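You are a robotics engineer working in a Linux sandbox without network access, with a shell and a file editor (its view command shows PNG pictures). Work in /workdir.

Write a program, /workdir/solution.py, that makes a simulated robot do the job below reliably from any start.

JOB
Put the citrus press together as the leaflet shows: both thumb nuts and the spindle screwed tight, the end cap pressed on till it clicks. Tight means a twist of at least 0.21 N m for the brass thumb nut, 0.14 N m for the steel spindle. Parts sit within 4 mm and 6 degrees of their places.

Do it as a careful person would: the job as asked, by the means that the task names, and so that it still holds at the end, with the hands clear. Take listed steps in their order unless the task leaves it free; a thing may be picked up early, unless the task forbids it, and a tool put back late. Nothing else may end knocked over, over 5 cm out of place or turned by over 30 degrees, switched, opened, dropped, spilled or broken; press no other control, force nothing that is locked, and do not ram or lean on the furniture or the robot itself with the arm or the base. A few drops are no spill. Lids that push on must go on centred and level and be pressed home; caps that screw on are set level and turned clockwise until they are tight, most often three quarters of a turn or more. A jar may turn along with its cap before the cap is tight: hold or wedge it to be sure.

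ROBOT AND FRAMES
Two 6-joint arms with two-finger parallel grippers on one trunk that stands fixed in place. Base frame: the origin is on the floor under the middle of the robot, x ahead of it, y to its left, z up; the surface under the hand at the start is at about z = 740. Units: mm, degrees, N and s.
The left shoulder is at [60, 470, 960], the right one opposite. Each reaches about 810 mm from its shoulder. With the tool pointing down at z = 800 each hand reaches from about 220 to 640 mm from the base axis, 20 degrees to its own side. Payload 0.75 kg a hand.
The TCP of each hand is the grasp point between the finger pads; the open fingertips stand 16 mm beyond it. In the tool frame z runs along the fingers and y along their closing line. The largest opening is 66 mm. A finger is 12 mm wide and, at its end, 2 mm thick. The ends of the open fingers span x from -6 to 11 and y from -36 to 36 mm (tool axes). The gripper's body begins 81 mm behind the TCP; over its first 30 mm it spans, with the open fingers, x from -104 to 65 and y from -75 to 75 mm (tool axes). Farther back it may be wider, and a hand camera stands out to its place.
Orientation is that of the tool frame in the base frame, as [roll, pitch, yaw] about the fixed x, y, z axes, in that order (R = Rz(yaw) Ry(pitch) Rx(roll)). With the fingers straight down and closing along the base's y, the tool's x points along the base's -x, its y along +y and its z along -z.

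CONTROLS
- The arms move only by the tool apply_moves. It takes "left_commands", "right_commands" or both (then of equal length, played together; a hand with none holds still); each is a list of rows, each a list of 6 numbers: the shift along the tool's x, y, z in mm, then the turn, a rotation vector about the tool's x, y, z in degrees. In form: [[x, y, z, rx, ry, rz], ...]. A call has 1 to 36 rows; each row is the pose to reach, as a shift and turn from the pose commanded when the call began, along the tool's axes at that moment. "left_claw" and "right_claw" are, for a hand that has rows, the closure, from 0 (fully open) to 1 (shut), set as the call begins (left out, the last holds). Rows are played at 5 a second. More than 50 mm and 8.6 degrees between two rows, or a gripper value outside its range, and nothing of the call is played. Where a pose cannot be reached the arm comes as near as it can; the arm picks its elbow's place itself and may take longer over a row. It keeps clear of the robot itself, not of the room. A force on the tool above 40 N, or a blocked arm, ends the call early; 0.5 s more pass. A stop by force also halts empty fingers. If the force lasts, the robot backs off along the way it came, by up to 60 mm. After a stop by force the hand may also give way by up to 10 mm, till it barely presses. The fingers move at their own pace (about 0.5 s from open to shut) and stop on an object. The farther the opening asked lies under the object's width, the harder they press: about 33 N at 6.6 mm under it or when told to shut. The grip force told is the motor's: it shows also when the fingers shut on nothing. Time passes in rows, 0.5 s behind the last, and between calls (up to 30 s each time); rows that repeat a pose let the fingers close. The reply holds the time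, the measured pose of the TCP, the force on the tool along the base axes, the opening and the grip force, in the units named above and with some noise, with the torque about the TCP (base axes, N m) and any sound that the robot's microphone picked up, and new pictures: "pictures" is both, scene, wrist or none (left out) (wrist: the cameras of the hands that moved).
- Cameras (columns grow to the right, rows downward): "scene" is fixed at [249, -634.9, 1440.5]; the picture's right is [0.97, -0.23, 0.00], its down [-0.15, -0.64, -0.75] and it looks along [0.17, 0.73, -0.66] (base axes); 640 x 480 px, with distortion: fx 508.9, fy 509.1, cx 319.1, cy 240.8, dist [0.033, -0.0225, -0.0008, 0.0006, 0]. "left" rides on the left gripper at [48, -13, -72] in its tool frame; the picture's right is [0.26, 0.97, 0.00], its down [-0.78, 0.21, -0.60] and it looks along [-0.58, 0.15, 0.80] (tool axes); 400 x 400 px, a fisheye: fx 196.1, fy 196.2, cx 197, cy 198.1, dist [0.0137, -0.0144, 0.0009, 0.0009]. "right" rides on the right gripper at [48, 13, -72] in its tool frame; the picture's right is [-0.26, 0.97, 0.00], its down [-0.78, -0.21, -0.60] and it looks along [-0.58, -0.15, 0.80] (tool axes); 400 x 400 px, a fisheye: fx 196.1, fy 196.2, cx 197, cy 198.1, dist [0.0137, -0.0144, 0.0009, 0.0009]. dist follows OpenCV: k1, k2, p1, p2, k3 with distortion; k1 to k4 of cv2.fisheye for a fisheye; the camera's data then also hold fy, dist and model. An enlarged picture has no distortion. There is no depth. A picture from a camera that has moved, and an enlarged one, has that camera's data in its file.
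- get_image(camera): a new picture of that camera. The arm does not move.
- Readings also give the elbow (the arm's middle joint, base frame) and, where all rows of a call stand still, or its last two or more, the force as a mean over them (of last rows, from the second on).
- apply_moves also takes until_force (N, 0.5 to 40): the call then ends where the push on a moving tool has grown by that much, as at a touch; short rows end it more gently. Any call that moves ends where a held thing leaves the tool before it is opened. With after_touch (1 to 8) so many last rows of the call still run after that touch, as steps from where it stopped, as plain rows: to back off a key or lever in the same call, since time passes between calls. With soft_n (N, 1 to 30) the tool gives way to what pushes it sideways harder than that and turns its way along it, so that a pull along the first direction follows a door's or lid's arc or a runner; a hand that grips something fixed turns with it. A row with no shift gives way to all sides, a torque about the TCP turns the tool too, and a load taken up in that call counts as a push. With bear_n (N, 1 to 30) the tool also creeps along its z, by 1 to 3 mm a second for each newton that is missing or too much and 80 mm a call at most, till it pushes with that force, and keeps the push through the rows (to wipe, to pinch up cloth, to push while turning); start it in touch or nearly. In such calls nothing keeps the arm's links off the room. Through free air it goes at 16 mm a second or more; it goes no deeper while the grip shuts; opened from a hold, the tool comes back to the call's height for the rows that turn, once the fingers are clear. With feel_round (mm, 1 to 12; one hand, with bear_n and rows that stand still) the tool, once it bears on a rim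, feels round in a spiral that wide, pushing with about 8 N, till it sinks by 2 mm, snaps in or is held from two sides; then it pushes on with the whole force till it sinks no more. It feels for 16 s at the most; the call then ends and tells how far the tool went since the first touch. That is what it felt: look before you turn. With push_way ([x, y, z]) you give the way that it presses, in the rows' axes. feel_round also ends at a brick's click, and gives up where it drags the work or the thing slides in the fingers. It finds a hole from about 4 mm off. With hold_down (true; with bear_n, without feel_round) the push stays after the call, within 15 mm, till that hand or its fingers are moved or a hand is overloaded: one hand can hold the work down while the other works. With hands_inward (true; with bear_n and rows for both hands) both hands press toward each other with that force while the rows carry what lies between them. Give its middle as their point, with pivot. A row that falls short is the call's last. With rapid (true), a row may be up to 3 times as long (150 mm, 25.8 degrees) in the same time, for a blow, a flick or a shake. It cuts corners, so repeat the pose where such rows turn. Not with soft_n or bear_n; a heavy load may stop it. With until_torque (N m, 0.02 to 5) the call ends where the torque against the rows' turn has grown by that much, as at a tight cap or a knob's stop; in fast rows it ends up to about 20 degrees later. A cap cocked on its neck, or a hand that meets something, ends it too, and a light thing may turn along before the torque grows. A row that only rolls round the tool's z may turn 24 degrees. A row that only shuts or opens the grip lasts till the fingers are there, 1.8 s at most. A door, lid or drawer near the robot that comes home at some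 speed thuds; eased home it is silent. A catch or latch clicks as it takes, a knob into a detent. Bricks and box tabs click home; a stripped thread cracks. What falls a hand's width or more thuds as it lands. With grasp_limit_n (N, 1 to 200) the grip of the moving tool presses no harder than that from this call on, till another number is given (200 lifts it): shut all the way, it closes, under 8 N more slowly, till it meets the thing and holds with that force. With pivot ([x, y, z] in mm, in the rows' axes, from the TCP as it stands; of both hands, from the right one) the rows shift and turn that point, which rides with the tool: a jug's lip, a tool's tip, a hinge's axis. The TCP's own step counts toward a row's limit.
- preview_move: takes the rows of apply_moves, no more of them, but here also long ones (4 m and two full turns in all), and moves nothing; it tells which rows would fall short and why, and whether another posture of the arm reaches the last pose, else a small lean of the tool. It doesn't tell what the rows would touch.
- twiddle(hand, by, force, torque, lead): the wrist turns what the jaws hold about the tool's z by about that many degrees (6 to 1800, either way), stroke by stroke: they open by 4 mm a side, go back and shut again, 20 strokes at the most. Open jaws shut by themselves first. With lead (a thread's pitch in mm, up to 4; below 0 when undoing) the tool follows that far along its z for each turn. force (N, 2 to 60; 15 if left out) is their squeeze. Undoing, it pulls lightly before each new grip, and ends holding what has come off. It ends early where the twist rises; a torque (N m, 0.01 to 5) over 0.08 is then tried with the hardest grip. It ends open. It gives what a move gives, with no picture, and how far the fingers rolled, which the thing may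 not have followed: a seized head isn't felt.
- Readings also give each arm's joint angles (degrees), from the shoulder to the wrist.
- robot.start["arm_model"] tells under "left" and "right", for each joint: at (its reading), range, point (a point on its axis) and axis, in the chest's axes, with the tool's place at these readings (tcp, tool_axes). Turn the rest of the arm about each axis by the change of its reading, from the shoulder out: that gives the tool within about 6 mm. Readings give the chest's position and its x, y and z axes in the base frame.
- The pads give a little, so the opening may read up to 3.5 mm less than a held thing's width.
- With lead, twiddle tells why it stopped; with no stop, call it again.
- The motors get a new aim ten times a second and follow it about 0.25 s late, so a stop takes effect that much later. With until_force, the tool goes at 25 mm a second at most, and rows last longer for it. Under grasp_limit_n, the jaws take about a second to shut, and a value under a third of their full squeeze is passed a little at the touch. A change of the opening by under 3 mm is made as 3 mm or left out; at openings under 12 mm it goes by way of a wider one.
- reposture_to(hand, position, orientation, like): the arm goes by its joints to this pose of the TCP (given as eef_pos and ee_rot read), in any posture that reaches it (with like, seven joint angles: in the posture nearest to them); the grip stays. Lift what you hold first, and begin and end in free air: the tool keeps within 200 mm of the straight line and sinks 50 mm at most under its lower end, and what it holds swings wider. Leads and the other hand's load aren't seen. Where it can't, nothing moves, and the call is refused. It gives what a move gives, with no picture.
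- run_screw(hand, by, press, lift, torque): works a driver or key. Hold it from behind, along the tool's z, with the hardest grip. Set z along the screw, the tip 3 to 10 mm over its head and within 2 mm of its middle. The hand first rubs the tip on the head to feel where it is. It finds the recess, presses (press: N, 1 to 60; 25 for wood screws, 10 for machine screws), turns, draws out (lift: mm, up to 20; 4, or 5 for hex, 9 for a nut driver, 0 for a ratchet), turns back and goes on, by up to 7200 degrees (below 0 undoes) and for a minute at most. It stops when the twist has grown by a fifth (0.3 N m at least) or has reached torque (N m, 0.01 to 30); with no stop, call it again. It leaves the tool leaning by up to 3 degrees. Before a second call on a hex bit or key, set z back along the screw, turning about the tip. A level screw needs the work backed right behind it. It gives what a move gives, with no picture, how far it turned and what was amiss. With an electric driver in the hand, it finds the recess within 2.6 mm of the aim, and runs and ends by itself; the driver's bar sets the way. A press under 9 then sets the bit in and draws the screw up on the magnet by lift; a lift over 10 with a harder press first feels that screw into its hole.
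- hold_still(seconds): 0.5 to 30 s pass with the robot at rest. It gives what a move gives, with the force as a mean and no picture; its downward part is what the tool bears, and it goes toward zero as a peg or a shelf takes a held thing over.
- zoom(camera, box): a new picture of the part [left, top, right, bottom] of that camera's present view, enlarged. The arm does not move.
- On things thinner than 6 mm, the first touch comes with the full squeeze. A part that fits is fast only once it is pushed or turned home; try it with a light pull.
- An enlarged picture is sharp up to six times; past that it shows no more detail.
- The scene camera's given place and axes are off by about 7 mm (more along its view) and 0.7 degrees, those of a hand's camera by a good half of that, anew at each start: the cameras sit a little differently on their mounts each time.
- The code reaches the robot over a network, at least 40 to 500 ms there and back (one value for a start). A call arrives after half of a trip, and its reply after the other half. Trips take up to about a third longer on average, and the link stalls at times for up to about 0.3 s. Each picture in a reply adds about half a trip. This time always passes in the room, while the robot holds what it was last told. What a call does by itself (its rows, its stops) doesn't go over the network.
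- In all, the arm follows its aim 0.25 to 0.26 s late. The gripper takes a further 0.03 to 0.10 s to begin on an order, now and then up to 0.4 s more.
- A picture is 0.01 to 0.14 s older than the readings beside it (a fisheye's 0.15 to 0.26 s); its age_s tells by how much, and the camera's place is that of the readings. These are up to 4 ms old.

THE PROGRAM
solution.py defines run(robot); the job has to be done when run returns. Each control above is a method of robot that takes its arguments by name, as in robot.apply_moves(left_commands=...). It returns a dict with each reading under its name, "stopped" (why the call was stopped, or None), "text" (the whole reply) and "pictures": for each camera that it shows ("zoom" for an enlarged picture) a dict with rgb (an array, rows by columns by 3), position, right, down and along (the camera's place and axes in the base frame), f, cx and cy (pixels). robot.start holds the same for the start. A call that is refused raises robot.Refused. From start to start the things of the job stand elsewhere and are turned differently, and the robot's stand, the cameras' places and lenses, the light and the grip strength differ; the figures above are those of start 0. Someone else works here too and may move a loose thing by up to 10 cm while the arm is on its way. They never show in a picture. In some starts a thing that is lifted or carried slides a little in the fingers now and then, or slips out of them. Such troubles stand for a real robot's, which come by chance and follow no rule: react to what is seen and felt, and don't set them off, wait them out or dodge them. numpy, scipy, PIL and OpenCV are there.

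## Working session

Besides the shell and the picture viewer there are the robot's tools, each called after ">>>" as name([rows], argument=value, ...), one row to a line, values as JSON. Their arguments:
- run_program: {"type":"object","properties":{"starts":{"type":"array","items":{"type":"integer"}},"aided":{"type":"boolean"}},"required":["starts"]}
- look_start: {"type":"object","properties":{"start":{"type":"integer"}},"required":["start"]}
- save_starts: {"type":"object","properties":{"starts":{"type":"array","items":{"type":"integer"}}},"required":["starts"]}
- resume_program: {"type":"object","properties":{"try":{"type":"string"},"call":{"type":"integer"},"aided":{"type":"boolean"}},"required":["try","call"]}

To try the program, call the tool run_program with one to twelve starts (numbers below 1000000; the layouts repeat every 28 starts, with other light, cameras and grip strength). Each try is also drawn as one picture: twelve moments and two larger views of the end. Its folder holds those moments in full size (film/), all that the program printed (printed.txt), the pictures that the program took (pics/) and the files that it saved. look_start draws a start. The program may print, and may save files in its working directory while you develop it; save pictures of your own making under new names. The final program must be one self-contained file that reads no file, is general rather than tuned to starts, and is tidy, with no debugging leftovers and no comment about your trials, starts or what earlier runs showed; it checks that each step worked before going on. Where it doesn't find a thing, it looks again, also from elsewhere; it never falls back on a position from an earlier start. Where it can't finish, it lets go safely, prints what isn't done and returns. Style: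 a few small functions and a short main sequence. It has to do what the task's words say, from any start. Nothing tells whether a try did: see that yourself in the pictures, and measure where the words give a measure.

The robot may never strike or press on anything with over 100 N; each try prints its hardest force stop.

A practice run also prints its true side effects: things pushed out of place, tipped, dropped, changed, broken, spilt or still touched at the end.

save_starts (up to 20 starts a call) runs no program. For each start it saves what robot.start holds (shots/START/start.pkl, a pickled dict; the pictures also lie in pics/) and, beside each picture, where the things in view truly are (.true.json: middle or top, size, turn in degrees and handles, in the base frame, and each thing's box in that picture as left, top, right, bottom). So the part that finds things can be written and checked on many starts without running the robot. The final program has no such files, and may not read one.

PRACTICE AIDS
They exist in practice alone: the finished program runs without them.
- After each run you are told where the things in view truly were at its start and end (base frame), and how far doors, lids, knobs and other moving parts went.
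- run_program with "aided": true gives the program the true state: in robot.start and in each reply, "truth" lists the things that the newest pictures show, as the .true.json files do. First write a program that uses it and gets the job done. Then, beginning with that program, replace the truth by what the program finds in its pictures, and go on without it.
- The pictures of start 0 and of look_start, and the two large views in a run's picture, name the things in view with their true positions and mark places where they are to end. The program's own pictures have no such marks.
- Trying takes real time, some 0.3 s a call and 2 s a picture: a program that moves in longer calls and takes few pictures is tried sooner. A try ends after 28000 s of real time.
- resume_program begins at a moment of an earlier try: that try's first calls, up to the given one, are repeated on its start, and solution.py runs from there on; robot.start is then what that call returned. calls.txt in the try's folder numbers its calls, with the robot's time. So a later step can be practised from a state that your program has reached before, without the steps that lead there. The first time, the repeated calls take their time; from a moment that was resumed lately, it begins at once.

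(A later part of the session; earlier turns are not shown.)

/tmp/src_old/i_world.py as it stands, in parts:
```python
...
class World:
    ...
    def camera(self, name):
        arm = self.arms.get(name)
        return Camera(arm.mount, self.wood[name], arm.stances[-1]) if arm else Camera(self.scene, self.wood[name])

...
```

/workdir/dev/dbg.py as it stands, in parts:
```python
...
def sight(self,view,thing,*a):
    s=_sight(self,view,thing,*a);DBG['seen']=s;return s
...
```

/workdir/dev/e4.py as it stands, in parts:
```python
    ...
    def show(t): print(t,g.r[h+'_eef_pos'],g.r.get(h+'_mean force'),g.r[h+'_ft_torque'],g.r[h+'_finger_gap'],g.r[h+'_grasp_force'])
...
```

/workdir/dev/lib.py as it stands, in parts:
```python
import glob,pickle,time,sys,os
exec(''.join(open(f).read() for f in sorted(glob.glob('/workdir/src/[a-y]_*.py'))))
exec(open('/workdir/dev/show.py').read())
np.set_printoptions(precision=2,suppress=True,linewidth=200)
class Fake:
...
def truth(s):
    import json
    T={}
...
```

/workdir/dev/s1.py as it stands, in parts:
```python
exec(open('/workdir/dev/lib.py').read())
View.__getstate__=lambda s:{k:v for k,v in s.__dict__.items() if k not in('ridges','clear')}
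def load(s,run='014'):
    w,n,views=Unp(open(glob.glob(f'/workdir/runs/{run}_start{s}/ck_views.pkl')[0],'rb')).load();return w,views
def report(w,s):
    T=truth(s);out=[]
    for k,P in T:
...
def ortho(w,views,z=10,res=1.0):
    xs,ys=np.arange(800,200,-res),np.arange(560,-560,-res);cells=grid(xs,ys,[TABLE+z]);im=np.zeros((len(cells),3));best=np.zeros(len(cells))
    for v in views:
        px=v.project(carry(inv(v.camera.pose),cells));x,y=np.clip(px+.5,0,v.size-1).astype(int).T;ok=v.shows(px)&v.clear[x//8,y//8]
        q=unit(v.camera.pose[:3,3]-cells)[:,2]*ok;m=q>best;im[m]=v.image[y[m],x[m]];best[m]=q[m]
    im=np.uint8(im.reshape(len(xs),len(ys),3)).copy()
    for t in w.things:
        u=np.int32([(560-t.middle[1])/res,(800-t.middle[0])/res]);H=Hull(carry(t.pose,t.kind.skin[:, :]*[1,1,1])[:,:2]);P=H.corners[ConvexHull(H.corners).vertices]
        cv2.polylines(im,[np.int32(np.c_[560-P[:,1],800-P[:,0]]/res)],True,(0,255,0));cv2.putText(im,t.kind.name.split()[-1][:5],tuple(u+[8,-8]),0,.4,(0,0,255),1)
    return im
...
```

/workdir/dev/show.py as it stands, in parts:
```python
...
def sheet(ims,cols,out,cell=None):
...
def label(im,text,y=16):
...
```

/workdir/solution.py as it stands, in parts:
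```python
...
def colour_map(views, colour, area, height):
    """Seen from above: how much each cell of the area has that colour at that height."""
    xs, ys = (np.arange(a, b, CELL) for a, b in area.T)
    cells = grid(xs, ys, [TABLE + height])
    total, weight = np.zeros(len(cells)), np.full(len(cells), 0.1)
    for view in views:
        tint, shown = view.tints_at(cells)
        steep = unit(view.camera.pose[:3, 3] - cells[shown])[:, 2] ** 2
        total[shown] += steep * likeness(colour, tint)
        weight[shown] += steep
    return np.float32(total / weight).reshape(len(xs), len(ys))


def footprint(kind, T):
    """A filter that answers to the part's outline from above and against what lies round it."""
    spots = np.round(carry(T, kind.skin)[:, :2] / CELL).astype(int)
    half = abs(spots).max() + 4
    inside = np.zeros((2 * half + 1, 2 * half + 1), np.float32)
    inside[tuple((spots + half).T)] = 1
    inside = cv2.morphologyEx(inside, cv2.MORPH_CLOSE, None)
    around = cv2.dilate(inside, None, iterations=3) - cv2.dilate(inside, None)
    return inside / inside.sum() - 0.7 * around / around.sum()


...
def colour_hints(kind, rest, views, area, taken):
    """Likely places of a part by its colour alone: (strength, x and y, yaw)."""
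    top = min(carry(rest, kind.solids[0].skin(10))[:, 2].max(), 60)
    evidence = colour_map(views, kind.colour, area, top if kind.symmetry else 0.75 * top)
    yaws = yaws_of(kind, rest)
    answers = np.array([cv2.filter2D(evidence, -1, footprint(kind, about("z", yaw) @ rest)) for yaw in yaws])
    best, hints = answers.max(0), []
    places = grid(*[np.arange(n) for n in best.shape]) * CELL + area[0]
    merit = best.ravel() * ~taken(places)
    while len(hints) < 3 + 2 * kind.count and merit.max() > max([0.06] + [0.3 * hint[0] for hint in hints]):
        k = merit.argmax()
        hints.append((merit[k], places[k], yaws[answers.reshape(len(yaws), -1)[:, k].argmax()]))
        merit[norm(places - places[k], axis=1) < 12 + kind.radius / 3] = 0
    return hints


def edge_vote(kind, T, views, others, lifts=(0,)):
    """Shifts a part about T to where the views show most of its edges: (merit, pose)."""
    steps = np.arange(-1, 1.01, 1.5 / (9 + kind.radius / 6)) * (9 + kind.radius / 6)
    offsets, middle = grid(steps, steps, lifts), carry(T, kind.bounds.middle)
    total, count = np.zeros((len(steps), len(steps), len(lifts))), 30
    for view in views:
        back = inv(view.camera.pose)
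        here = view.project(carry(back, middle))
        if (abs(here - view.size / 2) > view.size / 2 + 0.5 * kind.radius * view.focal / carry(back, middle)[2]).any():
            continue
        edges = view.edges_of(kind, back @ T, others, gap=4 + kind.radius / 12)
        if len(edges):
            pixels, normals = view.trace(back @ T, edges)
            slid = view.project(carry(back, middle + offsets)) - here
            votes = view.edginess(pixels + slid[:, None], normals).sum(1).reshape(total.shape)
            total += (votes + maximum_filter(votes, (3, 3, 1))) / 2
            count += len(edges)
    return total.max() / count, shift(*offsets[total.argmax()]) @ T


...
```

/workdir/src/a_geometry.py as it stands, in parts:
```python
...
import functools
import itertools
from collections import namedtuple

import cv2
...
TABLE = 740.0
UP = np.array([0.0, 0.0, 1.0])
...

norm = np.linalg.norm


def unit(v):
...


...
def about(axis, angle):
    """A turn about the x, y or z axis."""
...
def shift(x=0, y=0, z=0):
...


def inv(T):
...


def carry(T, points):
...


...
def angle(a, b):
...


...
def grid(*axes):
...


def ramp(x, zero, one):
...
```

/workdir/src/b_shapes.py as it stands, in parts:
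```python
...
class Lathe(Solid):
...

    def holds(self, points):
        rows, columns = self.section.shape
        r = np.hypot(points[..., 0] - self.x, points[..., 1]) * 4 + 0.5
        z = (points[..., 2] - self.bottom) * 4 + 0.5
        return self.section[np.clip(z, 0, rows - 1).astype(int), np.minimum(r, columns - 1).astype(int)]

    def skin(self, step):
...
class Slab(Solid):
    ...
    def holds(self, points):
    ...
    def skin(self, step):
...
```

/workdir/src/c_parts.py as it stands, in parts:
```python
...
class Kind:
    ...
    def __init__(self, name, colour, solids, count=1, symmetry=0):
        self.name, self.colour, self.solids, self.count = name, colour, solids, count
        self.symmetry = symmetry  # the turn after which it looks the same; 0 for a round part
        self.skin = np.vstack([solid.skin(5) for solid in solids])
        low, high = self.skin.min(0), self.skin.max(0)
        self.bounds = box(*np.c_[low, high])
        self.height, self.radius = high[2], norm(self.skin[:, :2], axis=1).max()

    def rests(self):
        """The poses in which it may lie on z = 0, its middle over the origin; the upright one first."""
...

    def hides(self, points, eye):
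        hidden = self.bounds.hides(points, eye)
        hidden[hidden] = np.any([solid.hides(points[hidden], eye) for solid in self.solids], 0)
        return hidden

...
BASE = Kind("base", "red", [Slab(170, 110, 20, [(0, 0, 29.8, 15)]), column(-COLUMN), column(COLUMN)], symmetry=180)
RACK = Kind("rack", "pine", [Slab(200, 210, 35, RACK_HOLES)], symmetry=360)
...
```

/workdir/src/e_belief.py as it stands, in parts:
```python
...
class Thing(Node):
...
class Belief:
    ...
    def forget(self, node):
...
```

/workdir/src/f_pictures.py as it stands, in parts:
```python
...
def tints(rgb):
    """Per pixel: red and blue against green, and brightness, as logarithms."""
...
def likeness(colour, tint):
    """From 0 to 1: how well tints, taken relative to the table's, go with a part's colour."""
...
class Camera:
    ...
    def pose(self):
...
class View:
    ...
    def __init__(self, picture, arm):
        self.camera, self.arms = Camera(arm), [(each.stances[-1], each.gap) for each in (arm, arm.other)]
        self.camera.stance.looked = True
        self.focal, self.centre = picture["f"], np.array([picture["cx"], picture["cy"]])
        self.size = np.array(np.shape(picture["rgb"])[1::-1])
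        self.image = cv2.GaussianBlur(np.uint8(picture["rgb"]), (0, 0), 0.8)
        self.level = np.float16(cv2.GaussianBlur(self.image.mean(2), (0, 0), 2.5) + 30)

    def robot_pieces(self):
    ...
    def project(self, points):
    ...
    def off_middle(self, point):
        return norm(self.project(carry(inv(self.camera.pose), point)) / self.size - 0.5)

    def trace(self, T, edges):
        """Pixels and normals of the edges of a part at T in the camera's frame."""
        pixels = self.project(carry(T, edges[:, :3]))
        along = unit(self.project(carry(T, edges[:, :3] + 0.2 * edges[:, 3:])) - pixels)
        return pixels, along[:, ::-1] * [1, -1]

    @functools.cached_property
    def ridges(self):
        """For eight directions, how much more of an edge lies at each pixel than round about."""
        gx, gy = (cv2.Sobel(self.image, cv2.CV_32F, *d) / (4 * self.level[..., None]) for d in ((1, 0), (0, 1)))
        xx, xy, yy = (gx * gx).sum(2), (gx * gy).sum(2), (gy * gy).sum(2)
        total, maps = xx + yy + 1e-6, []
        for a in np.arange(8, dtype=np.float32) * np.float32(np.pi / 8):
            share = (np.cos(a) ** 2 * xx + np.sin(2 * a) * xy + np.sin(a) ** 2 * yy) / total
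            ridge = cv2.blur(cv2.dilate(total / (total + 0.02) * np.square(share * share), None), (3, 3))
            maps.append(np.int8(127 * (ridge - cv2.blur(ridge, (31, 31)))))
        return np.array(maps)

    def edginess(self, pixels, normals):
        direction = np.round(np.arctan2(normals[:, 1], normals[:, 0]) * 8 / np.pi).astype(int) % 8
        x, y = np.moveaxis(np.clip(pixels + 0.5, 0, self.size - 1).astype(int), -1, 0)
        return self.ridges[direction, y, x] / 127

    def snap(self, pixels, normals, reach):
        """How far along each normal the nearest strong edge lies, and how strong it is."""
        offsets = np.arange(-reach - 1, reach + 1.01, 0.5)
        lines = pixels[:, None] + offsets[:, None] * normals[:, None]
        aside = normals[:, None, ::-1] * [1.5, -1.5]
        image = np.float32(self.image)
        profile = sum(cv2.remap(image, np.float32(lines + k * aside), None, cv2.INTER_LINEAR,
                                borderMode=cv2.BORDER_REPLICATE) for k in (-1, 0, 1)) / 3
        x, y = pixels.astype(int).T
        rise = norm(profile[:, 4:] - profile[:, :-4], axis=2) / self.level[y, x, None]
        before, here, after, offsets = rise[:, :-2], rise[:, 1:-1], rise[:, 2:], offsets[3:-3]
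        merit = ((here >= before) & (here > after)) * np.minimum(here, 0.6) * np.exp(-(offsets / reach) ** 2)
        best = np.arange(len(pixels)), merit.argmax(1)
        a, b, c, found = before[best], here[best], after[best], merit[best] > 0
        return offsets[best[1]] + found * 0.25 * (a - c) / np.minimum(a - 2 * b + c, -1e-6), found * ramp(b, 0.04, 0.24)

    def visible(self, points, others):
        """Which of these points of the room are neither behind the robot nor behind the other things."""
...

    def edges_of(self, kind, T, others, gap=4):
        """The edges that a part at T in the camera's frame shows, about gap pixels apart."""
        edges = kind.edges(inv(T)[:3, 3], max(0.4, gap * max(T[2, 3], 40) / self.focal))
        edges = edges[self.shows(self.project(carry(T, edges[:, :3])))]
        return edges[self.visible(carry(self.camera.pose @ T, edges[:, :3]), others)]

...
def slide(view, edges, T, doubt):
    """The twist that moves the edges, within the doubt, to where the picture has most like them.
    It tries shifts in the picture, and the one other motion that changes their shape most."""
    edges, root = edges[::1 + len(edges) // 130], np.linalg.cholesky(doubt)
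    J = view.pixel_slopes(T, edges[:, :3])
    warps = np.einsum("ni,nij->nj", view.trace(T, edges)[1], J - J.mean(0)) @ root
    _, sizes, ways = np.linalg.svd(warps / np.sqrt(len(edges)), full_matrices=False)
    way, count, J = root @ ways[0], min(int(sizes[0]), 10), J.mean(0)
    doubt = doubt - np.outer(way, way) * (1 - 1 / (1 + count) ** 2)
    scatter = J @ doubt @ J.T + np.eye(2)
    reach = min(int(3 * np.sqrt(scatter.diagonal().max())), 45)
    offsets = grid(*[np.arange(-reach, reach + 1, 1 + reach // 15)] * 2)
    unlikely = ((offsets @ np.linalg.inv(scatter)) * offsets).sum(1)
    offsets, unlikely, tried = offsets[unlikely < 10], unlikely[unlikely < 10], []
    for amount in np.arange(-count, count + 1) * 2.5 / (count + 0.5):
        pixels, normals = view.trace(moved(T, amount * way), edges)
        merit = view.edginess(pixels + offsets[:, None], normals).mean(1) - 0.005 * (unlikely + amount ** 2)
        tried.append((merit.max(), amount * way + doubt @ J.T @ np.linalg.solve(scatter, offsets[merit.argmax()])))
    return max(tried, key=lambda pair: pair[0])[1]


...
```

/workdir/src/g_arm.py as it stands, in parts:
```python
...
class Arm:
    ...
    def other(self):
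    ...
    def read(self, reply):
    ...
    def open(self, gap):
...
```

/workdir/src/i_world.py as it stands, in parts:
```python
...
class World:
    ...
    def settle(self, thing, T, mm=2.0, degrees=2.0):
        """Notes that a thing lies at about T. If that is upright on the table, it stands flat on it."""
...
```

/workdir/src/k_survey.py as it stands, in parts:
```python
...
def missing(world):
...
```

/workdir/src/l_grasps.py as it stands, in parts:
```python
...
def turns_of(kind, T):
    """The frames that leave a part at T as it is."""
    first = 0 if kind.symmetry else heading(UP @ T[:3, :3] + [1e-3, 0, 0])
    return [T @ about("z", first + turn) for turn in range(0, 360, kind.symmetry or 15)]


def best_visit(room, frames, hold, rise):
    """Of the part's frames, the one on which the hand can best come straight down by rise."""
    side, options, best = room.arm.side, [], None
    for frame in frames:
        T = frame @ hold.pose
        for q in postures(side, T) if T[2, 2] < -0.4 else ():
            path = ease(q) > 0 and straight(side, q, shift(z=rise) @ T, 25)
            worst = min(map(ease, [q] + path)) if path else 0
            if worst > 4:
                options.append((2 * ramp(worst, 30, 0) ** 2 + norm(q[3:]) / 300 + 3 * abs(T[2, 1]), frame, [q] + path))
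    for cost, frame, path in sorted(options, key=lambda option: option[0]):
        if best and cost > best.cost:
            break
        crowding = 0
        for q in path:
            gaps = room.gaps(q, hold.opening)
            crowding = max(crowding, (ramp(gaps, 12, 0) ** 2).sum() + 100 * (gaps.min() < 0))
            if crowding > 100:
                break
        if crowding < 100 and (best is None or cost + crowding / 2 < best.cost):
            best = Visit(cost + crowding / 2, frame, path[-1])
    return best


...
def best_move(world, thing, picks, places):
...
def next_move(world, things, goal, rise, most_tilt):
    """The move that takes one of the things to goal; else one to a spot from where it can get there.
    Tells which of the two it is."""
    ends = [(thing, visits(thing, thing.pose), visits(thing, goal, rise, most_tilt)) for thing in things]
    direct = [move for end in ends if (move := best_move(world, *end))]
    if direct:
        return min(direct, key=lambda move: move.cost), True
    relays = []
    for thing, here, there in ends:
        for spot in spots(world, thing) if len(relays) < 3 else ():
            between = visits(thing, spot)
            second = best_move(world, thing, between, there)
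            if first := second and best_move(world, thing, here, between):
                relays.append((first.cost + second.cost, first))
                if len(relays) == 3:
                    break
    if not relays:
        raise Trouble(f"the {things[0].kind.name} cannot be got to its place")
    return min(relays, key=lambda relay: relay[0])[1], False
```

View /tmp/m.png

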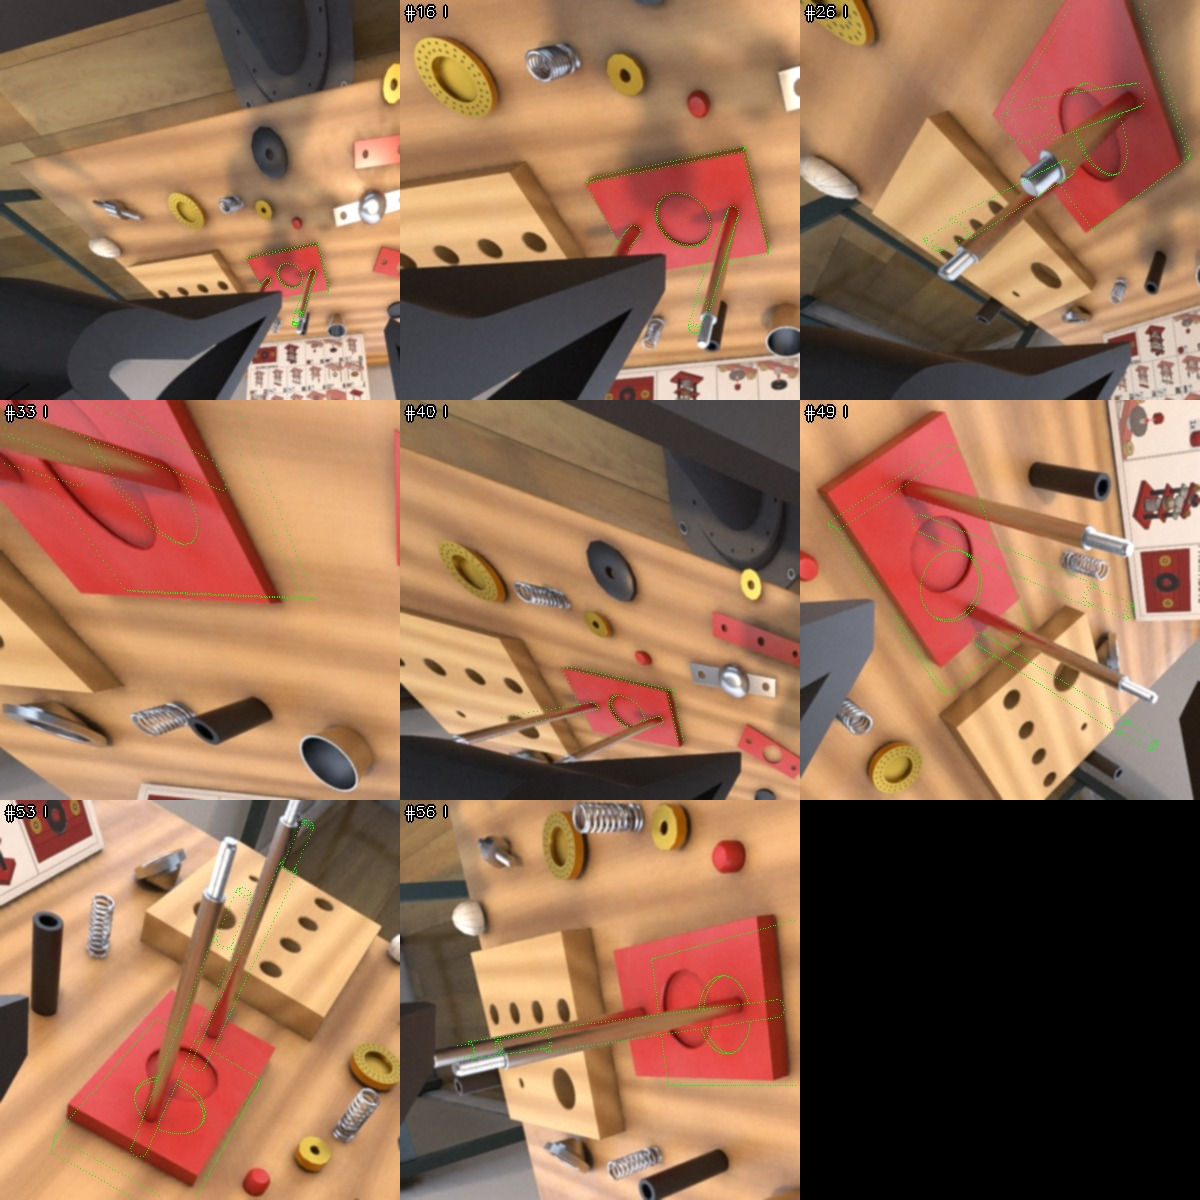

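```bash
cd /workdir && cat > /tmp/a.py <<'E'
exec(open('/workdir/dev/s1.py').read().split("if __name__")[0])
ims=[]
for s,p in((8,(316,-283,753)),(19,(356,-368,753)),(5,(289,-361,773)),(10,(300,-277,773)),(11,(550,-423,778)),(3,(452,15,753))):
    w,views=load(s);p=np.array(p,float)
    vs=[v for v in views if v.off_middle(p)<.45 and v.visible(p[None],[])[0]]
    vs.sort(key=lambda v:norm(v.camera.pose[:3,3]-p)/v.focal)
    for v in vs[:3]:
        u=v.project(carry(inv(v.camera.pose),p));r=int(48*v.focal/norm(v.camera.pose[:3,3]-p))
        ims.append(label(cv2.resize(cv2.getRectSubPix(v.image,(2*r,2*r),tuple(u)),(250,250),interpolation=cv2.INTER_CUBIC),str(s)))
sheet(ims,6,'/tmp/m.png')
E
python3 /tmp/a.py; ls runs/005_start1/pics | wc -l; ls runs/002_start0/pics runs/003_start0/pics | head -40
```

```text
76
runs/002_start0/pics:
000_left.json
000_left.png
000_right.json
000_right.png
000_scene.json
000_scene.png
001_zoom.json
001_zoom.png
002_zoom.json
002_zoom.png
003_zoom.json
003_zoom.png
004_zoom.json
004_zoom.png
005_zoom.json
005_zoom.png
006_zoom.json
006_zoom.png
007_zoom.json
007_zoom.png
008_zoom.json
008_zoom.png

runs/003_start0/pics:
000_left.json
000_left.png
000_right.json
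000_right.png
000_scene.json
000_scene.png
064_left.json
064_left.png
065_zoom.json
065_zoom.png
066_zoom.json
066_zoom.png
067_zoom.json
067_zoom.png
068_zoom.json
```

View /tmp/m.png

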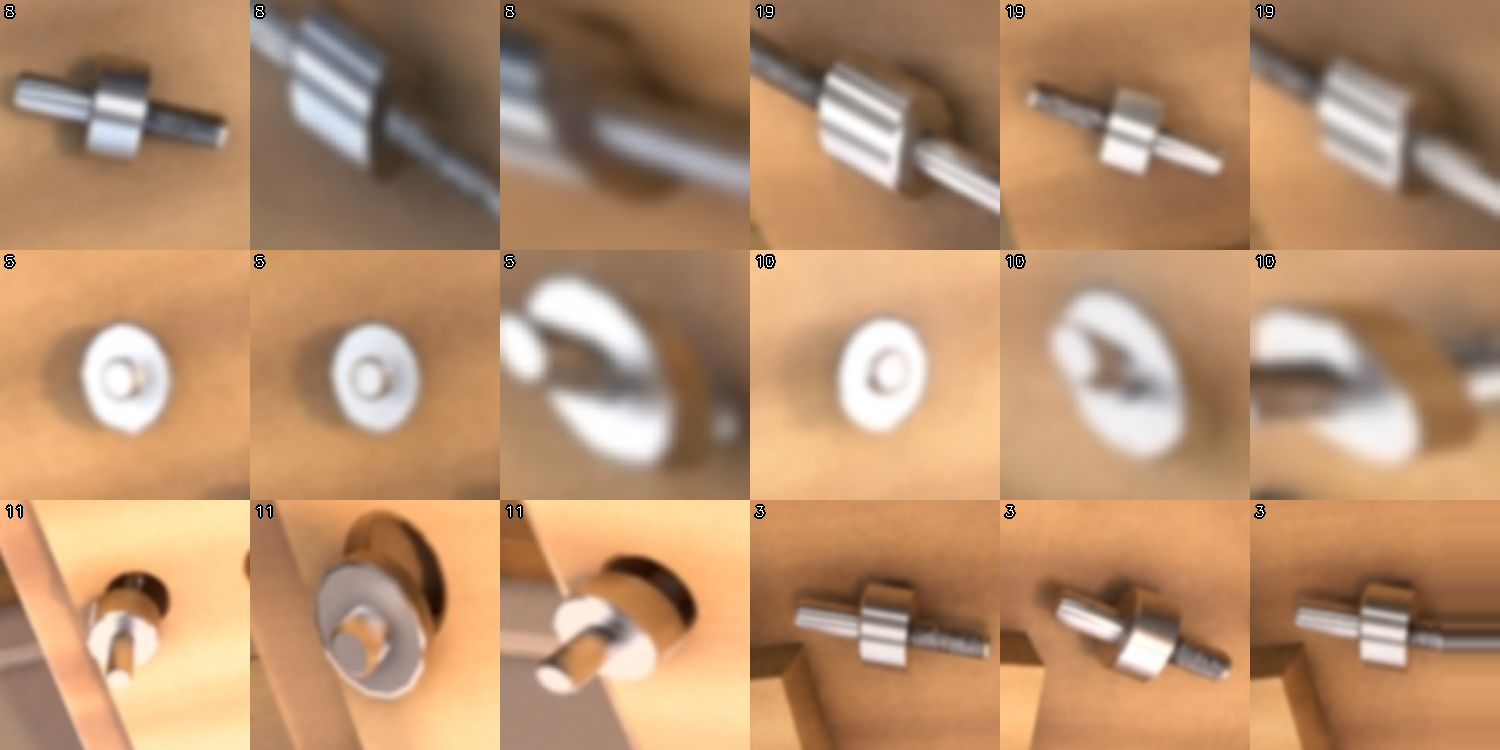

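```bash
cd /workdir && python3 - <<'E'
s=open('src/f_pictures.py').read()
old=s[s.index('    @functools.cached_property\n    def clear'):s.index('    def edges_of')]
new='''    @functools.cached_property
    def outlook(self):
        """A picture of how steeply the camera looks down on the table, past the robot."""
        C, (columns, rows) = self.camera.pose, (np.arange(4, n, 8) for n in self.size)
        rays = unit(grid(columns - self.centre[0], rows - self.centre[1], [self.focal])) @ C[:3, :3].T
        steep = np.maximum(-rays[:, 2], 0.01)
        clear = self.visible(C[:3, 3] + rays * ((C[2, 3] - TABLE) / steep)[:, None], [])
        return cv2.erode(np.float32(clear * steep ** 2).reshape(len(columns), -1).T, None)

    def colour(self, name):
        """A picture of how much each place has that colour."""
        if name not in self.colours:
            self.colours[name] = np.uint8(255 * likeness(name, tints(self.image[::2, ::2]) - self.camera.arm.wood))
        return self.colours[name] / np.float32(255)

    def uncovered(self, things):
        """A half-size picture of the outlook, without where these things show."""
        picture = cv2.resize(self.outlook, self.size // 2)
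        for thing in things:
            for points in thing.kind.outlines:
                points = carry(inv(self.camera.pose) @ thing.pose, points)
                if points[:, 2].min() > 10:
                    outline = cv2.convexHull(np.int32(self.project(points) / 2))
                    cv2.polylines(cv2.fillConvexPoly(picture, outline, 0), [outline], True, 0, 3)
        return picture

'''
s=s.replace(old,new)
s=s.replace("        self.level = np.float16(cv2.GaussianBlur(self.image.mean(2), (0, 0), 2.5) + 30)\n","        self.level, self.colours = np.float16(cv2.GaussianBlur(self.image.mean(2), (0, 0), 2.5) + 30), {}\n")
open('src/f_pictures.py','w').write(s)
s=open('src/c_parts.py').read()
s=s.replace("        low, high = self.skin.min(0), self.skin.max(0)\n","        self.outlines = [skin[ConvexHull(skin).vertices] for skin in (solid.skin(8) for solid in solids)]\n        low, high = self.skin.min(0), self.skin.max(0)\n")
s=s.replace('''    def hides(self, points, eye):
        hidden''','''    def holds(self, points):
        return np.any([solid.holds(points) for solid in self.solids], 0)

    def hides(self, points, eye):
        hidden''')
open('src/c_parts.py','w').write(s)
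E
cat > src/h_search.py <<'E'
# ---------------------------------------------------------------- searching the table

CELL = 3.0
WHOLE_TABLE = np.array([[200.0, -560.0], [800.0, 560.0]])


def colour_map(outlooks, colour, area, height):
    """Seen from above: how much each cell of the area has that colour at that height."""
    size, total = np.ceil(np.ptp(area, axis=0) / CELL).astype(int)[::-1], np.float32([0, 0.1])
    cells = np.array([[0, CELL, area[0, 0]], [CELL, 0, area[0, 1]], [0, 0, TABLE + height], [0, 0, 1]])
    for view, weight in outlooks.items():
        lens = np.array([[view.focal, 0, view.centre[0], 0], [0, view.focal, view.centre[1], 0], [0, 0, 2, 0]])
        total = total + cv2.warpPerspective(np.dstack([view.colour(colour) * weight, weight]),
                                            lens @ inv(view.camera.pose) @ cells, size,
                                            flags=cv2.INTER_LINEAR | cv2.WARP_INVERSE_MAP)
    return total[..., 0] / total[..., 1]


def footprint(kind, T):
    """A filter that answers to the part's outline from above and against what lies round it."""
    spots = np.round(carry(T, kind.skin)[:, :2] / CELL).astype(int)
    half = abs(spots).max() + 4
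    inside = np.zeros((2 * half + 1, 2 * half + 1), np.float32)
    inside[tuple((spots + half).T)] = 1
    inside = cv2.morphologyEx(inside, cv2.MORPH_CLOSE, None)
    around = cv2.dilate(inside, None, iterations=3) - cv2.dilate(inside, None)
    return inside / inside.sum() - around / around.sum()


def yaws_of(kind, rest):
    return np.arange(0, kind.symmetry or (1 if abs(rest[2, 2]) > 0.99 else 360), 12 if kind.symmetry else 20)


def colour_hints(kind, rest, outlooks, area):
    """Likely places of a part by its colour alone: (strength, x and y, yaw)."""
    top = min(carry(rest, kind.solids[0].skin(10))[:, 2].max(), 60)
    evidence = colour_map(outlooks, kind.colour, area, top if kind.symmetry else 0.75 * top)
    if not kind.symmetry:
        wide = cv2.morphologyEx(cv2.morphologyEx(evidence, cv2.MORPH_CLOSE, np.ones((5, 5))), cv2.MORPH_OPEN, np.ones((25, 25)))
        evidence = np.maximum(evidence - cv2.dilate(wide, np.ones((5, 5))), 0)
    yaws = yaws_of(kind, rest)
    answers = np.array([cv2.filter2D(evidence, -1, footprint(kind, about("z", yaw) @ rest)) for yaw in yaws])
    merit, hints = answers.max(0).ravel(), []
    places = grid(*[np.arange(n) for n in evidence.shape]) * CELL + area[0]
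    while len(hints) < 4 + 2 * kind.count and merit.max() > max([0.06] + [0.3 * hint[0] for hint in hints]):
        k = merit.argmax()
        hints.append((merit[k], places[k], yaws[answers.reshape(len(yaws), -1)[:, k].argmax()]))
        merit[norm(places - places[k], axis=1) < 12 + kind.radius / 2] = 0
    return hints


def edge_vote(kind, T, views, others, lifts=(0,)):
    """Shifts a part about T to where the views show most of its edges: (merit, pose)."""
    steps = np.arange(-1, 1.01, 1.5 / (9 + kind.radius / 6)) * (9 + kind.radius / 6)
    offsets, middle = grid(steps, steps, lifts), carry(T, kind.bounds.middle)
    total, count = np.zeros((len(steps), len(steps), len(lifts))), 30
    for view in views:
        back = inv(view.camera.pose)
        edges = view.edges_of(kind, back @ T, others, gap=4 + kind.radius / 12)
        if len(edges):
            pixels, normals = view.trace(back @ T, edges)
            slid = view.project(carry(back, middle + offsets)) - view.project(carry(back, middle))
            votes = view.edginess(pixels + slid[:, None], normals).sum(1).reshape(total.shape)
            total += (votes + maximum_filter(votes, (3, 3, 1))) / 2
            count += len(edges)
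    return total.max() / count, shift(*offsets[total.argmax()]) @ T


def best_views(views, point, count):
    """Those views that show a point most directly and from nearest."""
    def rank(view):
        way = point - view.camera.pose[:3, 3]
        return norm(way) * (1 + angle(way, -UP) / 60) * (1 + 3 * ramp(view.off_middle(point), 0.35, 0.7))

    return sorted((view for view in views if view.off_middle(point) < 0.7 and view.visible(point[None], [])[0]), key=rank)[:count]


def vote_round(kind, rest, place, yaw, views, others, odd):
    """The best (merit, pose) near a hint, over the turns of the part."""
    def vote(place, yaw, lifts=(0,)):
        return (*edge_vote(kind, shift(*place, TABLE) @ about("z", yaw) @ rest, views, others, lifts), yaw)

    yaws = yaw + np.arange(0, kind.symmetry, 90) if kind.symmetry else yaws_of(kind, rest)
    best = max((vote(place, yaw, np.arange(0, 20, 2.5) if odd and len(yaws) == 1 else (0,)) for yaw in yaws), key=first)
    for step in (6, 3, 1.5) if len(yaws) > 1 else ():
        place = carry(best[1], kind.bounds.middle)[:2]
        best = max(best, vote(place, best[2] - step), vote(place, best[2] + step), key=first)
    return best[:2]


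def candidates(kinds, views, area, others, odd=False):
    """Where the views may show such parts: (merit, kind, pose), best first. With odd they may also
    have fallen over or lie on something."""
    outlooks, found = {view: view.uncovered(other for other in others if other.kind is not RACK) for view in views}, []
    for kind in kinds:
        for rest in kind.rests()[:None if odd else 1]:
            for strength, place, yaw in colour_hints(kind, rest, outlooks, area):
                near = best_views(views, np.r_[place, TABLE + 20], 5)
                around = [other for other in others if norm(other.middle[:2] - place) < 120 + other.kind.bounds.radius]
                merit, T = vote_round(kind, rest, place, yaw, near, around, odd)
                found.append((merit + 0.25 * min(strength, 0.6), kind, T))
    return sorted(found, key=first, reverse=True)


def clashes(kind, T, others):
    """Whether a part at T would be partly inside one of the others."""
    def sunk(kind, T, other, other_T):
        return other.holds(carry(inv(other_T) @ T, kind.skin)).mean()

    return any(sunk(kind, T, other.kind, other.pose) > 0.15 or sunk(other.kind, other.pose, kind, T) > 0.15
               or norm(other.middle - carry(T, kind.bounds.middle)) < 14 for other in others)


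E
python3 - <<'E'
s=open('/workdir/src/a_geometry.py').read()
s=s.replace("import itertools\n","import itertools\nimport operator\n").replace("norm = np.linalg.norm\n","norm, first = np.linalg.norm, operator.itemgetter(0)\n")
open('/workdir/src/a_geometry.py','w').write(s)
s=open('/workdir/src/l_grasps.py').read()
s=s.replace("    first = 0 if kind.symmetry","    start = 0 if kind.symmetry").replace('about("z", first + turn)','about("z", start + turn)').replace("key=lambda option: option[0]","key=first").replace("key=lambda relay: relay[0]","key=first")
s=s.replace("if first := second and best_move(world, thing, here, between):\n                relays.append((first.cost + second.cost, first))","if move := second and best_move(world, thing, here, between):\n                relays.append((move.cost + second.cost, move))")
open('/workdir/src/l_grasps.py','w').write(s)
s=open('/workdir/src/f_pictures.py').read()
s=s.replace("key=lambda pair: pair[0]","key=first")
open('/workdir/src/f_pictures.py','w').write(s)
s=open('/workdir/dev/s1.py').read()
s=s.replace("&v.clear[x//8,y//8]","&(v.outlook[y//8,x//8]>0)").replace("'rb')).load();return w,views","'rb')).load()\n    for v in views: v.colours={}\n    return w,views")
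open('/workdir/dev/s1.py','w').write(s)
E
sed -i "s/('ridges','clear')/('ridges','outlook')/" dev/dbg.py dev/s1.py
cat > dev/s2.py <<'E'
exec(open('/workdir/dev/s1.py').read().split("if __name__")[0])
def judge(w,views,kind,T):
    t=Thing(kind);w.settle(t,T);fs=[]
    for v in best_views(views,t.middle,4):
        s=w.sight(v,t)
        if s: fs.append(s.found)
    w.things.remove(t);w.belief.forget(t);return np.array(fs)
for s in map(int,sys.argv[1:]):
    w,views=load(s);TT=truth(s);B=[P for k,P in TT if k is BASE][0];t0=time.time()
    for odd,enough in((False,.5),(True,.4)):
        C=candidates(list(dict.fromkeys(missing(w))),views,WHOLE_TABLE,w.things,odd);print('--',s,odd,'%.0f s'%(time.time()-t0),len(C))
        for m,k,T in C:
            if k not in missing(w) or clashes(k,T,w.things) or m<.25: continue
            p=carry(T,k.bounds.middle);d=min([norm(p[:2]-P[:2,3]) for kk,P in TT if kk is k]+[999])
            if m<.62 or 15<d<999: print('%s %-12s %.2f'%('ok ' if d<15 else '?  ' if d==999 else 'BAD',k.name,m),p.round(),round(angle(T[:3,2],UP)),judge(w,views,k,T))
            if m>enough: w.settle(Thing(k),T)
    print('missing',[k.name for k in missing(w)],flush=True)
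E
(python3 dev/s2.py 3 4 5 1 > /tmp/p1 2>&1 &  python3 dev/s2.py 10 11 17 19 > /tmp/p2 2>&1; wait; cat /tmp/p1 /tmp/p2 | grep -v '^ ' )
```

```text
-- 3 False 11 s 87
?   end cap      0.62 [374. 170. 748.] 0 [0.91 0.8  0.84 0.82]
ok  press plate  0.61 [443. 347. 751.] 0 [0.76 0.65 0.64 0.73]
ok  beaker       0.60 [749. 404. 770.] 0 [0.8  0.65 0.68 0.55]
ok  reamer       0.59 [ 334. -204.  758.] 0 [0.63 1.   0.52 0.88]
ok  juice cone   0.58 [329. -68. 754.] 0 [0.83 0.7  0.74 0.76]
ok  drip dish    0.57 [659. 445. 747.] 0 [0.89 0.9  0.81 0.63]
ok  thumb nut    0.57 [609. 329. 748.] 0 [0.8  0.6  0.75 0.9 ]
ok  spring       0.53 [644.  11. 768.] 0 [0.53 0.52 0.51 0.76]
ok  spring       0.51 [450.  86. 768.] 0 [0.63 0.63 0.59 0.66]
ok  pip sieve    0.46 [371. -88. 748.] 0 [0.83 0.65 0.8  0.71]
-- 3 True 20 s 48
ok  sleeve       0.61 [ 419. -229.  782.] 180 [0.95 0.96 0.82 0.97]
ok  pip sieve    0.49 [371. -88. 748.] 0 [0.83 0.65 0.8  0.71]
?   spindle      0.41 [454.  21. 753.] 90 [0.55 0.6  0.65 0.63]
missing []
-- 4 False 10 s 84
ok  press plate  0.62 [389. 235. 751.] 0 [0.66 0.58 0.69 0.59]
?   end cap      0.60 [371. 127. 748.] 0 [0.97 0.84 0.78 0.72]
ok  reamer       0.60 [ 428. -113.  758.] 0 [0.49 0.96 0.72 0.65]
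ok  spring       0.59 [ 272. -380.  768.] 0 [0.73 0.73 0.81 0.71]
ok  beaker       0.59 [599. 149. 770.] 0 [0.6  0.75 0.66 0.59]
ok  drip dish    0.59 [692. 278. 747.] 0 [0.9  0.94 0.84 0.91]
ok  spring       0.55 [545.  22. 768.] 0 [0.77 0.6  0.68 0.78]
ok  juice cone   0.45 [ 311. -214.  754.] 0 [0.54 0.5  0.68 0.66]
?   spindle      0.33 [ 730. -247.  774.] 0 [0.32 0.45 0.38 0.24]
BAD sleeve       0.32 [ 678. -322.  782.] 0 [0.67 0.35 0.65]
ok  pip sieve    0.29 [ 290. -208.  748.] 0 [0.49 0.47 0.5  0.55]
?   spindle      0.28 [ 681. -322.  774.] 0 [0.4  0.29 0.19]
BAD sleeve       0.26 [ 318. -209.  782.] 0 [0.43 0.47 0.53 0.56]
-- 4 True 21 s 70
ok  juice cone   0.58 [ 312. -211.  770.] 0 [0.79 0.75 0.95 0.95]
?   spindle      0.50 [ 340. -342.  753.] 90 [0.57 0.56 0.6  0.51]
ok  pip sieve    0.29 [ 290. -208.  748.] 0 [0.76 0.73 0.86 0.74]
ok  pip sieve    0.27 [ 290. -208.  750.] 180 [0.77 0.81 0.81 0.65]
missing ['pip sieve']
-- 5 False 10 s 84
ok  spring       0.61 [ 339. -325.  768.] 0 [0.65 0.58 0.72 0.57]
ok  juice cone   0.61 [ 605. -128.  754.] 0 [0.84 0.69 0.8  0.81]
ok  thumb nut    0.60 [645.  78. 748.] 0 [0.77 0.68 0.73 0.75]
ok  beaker       0.58 [593. -23. 770.] 0 [0.58 0.59 0.7  0.63]
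?   spindle      0.57 [ 289. -360.  774.] 0 [0.77 0.88 0.67 0.76]
?   end cap      0.57 [459. 287. 748.] 0 [0.75 0.74 0.75 0.82]
ok  press plate  0.56 [393. 190. 751.] 0 [0.78 0.6  0.57 0.54]
ok  drip dish    0.55 [611. 223. 747.] 0 [0.75 0.83 0.87 0.79]
ok  spring       0.55 [ 363. -169.  768.] 0 [0.69 0.67 0.52 0.74]
ok  reamer       0.52 [ 286. -264.  758.] 0 [0.62 0.95 0.82]
ok  pip sieve    0.50 [350. -90. 748.] 0 [0.79 0.59 0.49 0.67]
-- 5 True 14 s 8
ok  pip sieve    0.50 [350. -90. 748.] 0 [0.79 0.59 0.49 0.67]
missing []
Traceback (most recent call last):
IndexError: list index out of range
-- 10 False 11 s 83
ok  bracket      0.62 [476. 229. 744.] 0 [0.95 0.91 0.98 0.82]
ok  handwheel    0.62 [ 321. -137.  746.] 0 [0.7  0.89 0.95 0.82]
?   end cap      0.61 [362.  97. 748.] 0 [0.94 0.71 0.73 0.82]
ok  juice cone   0.61 [ 597. -113.  754.] 0 [0.75 0.82 0.73 0.78]
ok  sleeve       0.59 [ 399. -104.  782.] 0 [0.97 0.88 0.98 0.97]
ok  thumb nut    0.59 [418.  63. 748.] 0 [0.81 0.77 0.65 0.72]
ok  press plate  0.59 [395. 268. 751.] 0 [0.66 0.59 0.61 0.8 ]
ok  beaker       0.57 [585. 184. 770.] 0 [0.72 0.59 0.62 0.78]
ok  spring       0.57 [ 323. -359.  768.] 0 [0.71 0.68 0.75 0.76]
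ok  reamer       0.56 [298.  -5. 758.] 0 [0.74 0.66 0.88 0.9 ]
ok  drip dish    0.54 [585. 286. 747.] 0 [0.89 0.84 0.91 0.9 ]
?   spindle      0.53 [ 301. -276.  774.] 0 [0.68 0.52 0.74]
ok  spring       0.52 [411.  -1. 768.] 0 [0.63 0.62 0.6  0.6 ]
ok  pip sieve    0.46 [468. -84. 748.] 0 [0.69 0.69 0.71 0.73]
-- 10 True 15 s 8
ok  pip sieve    0.47 [467. -84. 750.] 0 [0.7  0.69 0.69 0.74]
missing []
-- 11 False 12 s 91
ok  bracket      0.61 [557. 217. 744.] 0 [0.8  0.89 0.87 0.8 ]
?   rack         0.61 [ 570. -334.  758.] 0 [0.7  0.63 0.82 0.64]
ok  thumb nut    0.59 [ 447. -150.  748.] 0 [0.64 0.73 0.76 0.86]
ok  reamer       0.59 [ 370. -310.  758.] 0 [0.83 0.98 0.54 0.92]
ok  thumb nut    0.59 [562.  71. 748.] 0 [0.69 0.67 0.78 0.69]
ok  press plate  0.58 [425. 189. 751.] 0 [0.59 0.71 0.62 0.74]
ok  beaker       0.56 [485. -70. 770.] 0 [0.52 0.7  0.59 0.68]
ok  juice cone   0.56 [ 371. -413.  754.] 0 [0.62 0.81 0.82 0.79]
ok  drip dish    0.54 [446.  50. 747.] 0 [0.89 0.82 0.88 0.81]
ok  spring       0.52 [ 434. -206.  768.] 0 [0.56 0.75 0.76 0.66]
ok  pip sieve    0.52 [ 368. -240.  748.] 0 [0.75 0.71 0.66 0.66]
ok  sleeve       0.51 [ 632. -280.  782.] 0 [0.87 0.89 0.92 0.92]
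ok  handwheel    0.50 [ 402. -451.  746.] 0 [0.73 0.82 0.68 0.68]
ok  spring       0.49 [ 434. -308.  768.] 0 [0.65 0.69 0.71 0.69]
?   spindle      0.29 [ 429. -307.  774.] 0 [0.33 0.48 0.49 0.39]
-- 11 True 21 s 54
ok  handwheel    0.60 [ 402. -449.  746.] 0 [0.73 0.79 0.67 0.69]
ok  spring       0.49 [ 434. -308.  768.] 180 [0.68 0.75 0.68 0.64]
missing ['spindle']
-- 17 False 10 s 87
ok  press plate  0.62 [631. 394. 751.] 0 [0.78 0.77 0.77 0.77]
ok  spring       0.59 [293. -73. 768.] 0 [0.84 0.8  0.73 0.78]
ok  drip dish    0.59 [600. 128. 747.] 0 [0.91 0.88 0.93 0.94]
ok  beaker       0.58 [641. 278. 770.] 0 [0.58 0.74 0.63]
ok  reamer       0.55 [ 263. -280.  758.] 0 [0.64 0.79 0.91]
ok  pip sieve    0.53 [ 324. -137.  748.] 0 [0.89 0.73 0.72 0.69]
ok  spring       0.51 [615.  62. 768.] 0 [0.69 0.63 0.81 0.78]
ok  sleeve       0.51 [ 548. -119.  782.] 0 [0.75 0.79 0.81 0.83]
BAD juice cone   0.30 [654. 274. 754.] 0 [0.22 0.14 0.31]
?   spindle      0.26 [666. 362. 774.] 0 [0.31 0.44 0.2  0.31]
-- 17 True 17 s 36
?   spindle      0.51 [ 311. -204.  753.] 90 [0.53 0.66 0.65 0.51]
ok  juice cone   0.43 [ 646. -239.  755.] 42 [0.74 0.73 0.79 0.81]
missing []
-- 19 False 11 s 83
ok  thumb nut    0.62 [424.  99. 748.] 0 [0.91 0.52 0.81 0.78]
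ok  thumb nut    0.62 [630. 243. 748.] 0 [0.73 0.71 0.84 0.67]
ok  press plate  0.60 [344. 312. 751.] 0 [0.75 0.79 0.72 0.8 ]
ok  beaker       0.60 [633. 124. 770.] 0 [0.74 0.57 0.76 0.62]
ok  drip dish    0.58 [491. 364. 747.] 0 [0.91 0.82 0.94 0.78]
ok  spring       0.56 [ 360. -299.  768.] 0 [0.76 0.7  0.64 0.71]
ok  reamer       0.56 [ 282. -328.  758.] 0 [0.72 0.87 0.69 0.9 ]
ok  spring       0.55 [288. -38. 768.] 0 [0.72 0.77 0.68 0.79]
ok  pip sieve    0.55 [ 327. -227.  748.] 0 [0.84 0.79 0.81 0.8 ]
?   spindle      0.26 [ 711. -115.  774.] 0 [0.4  0.32 0.22 0.47]
-- 19 True 17 s 36
?   spindle      0.46 [ 356. -368.  753.] 90 [0.72 0.65 0.61 0.74]
ok  juice cone   0.46 [ 638. -224.  755.] 42 [0.74 0.85 0.89 0.76]
missing []
```

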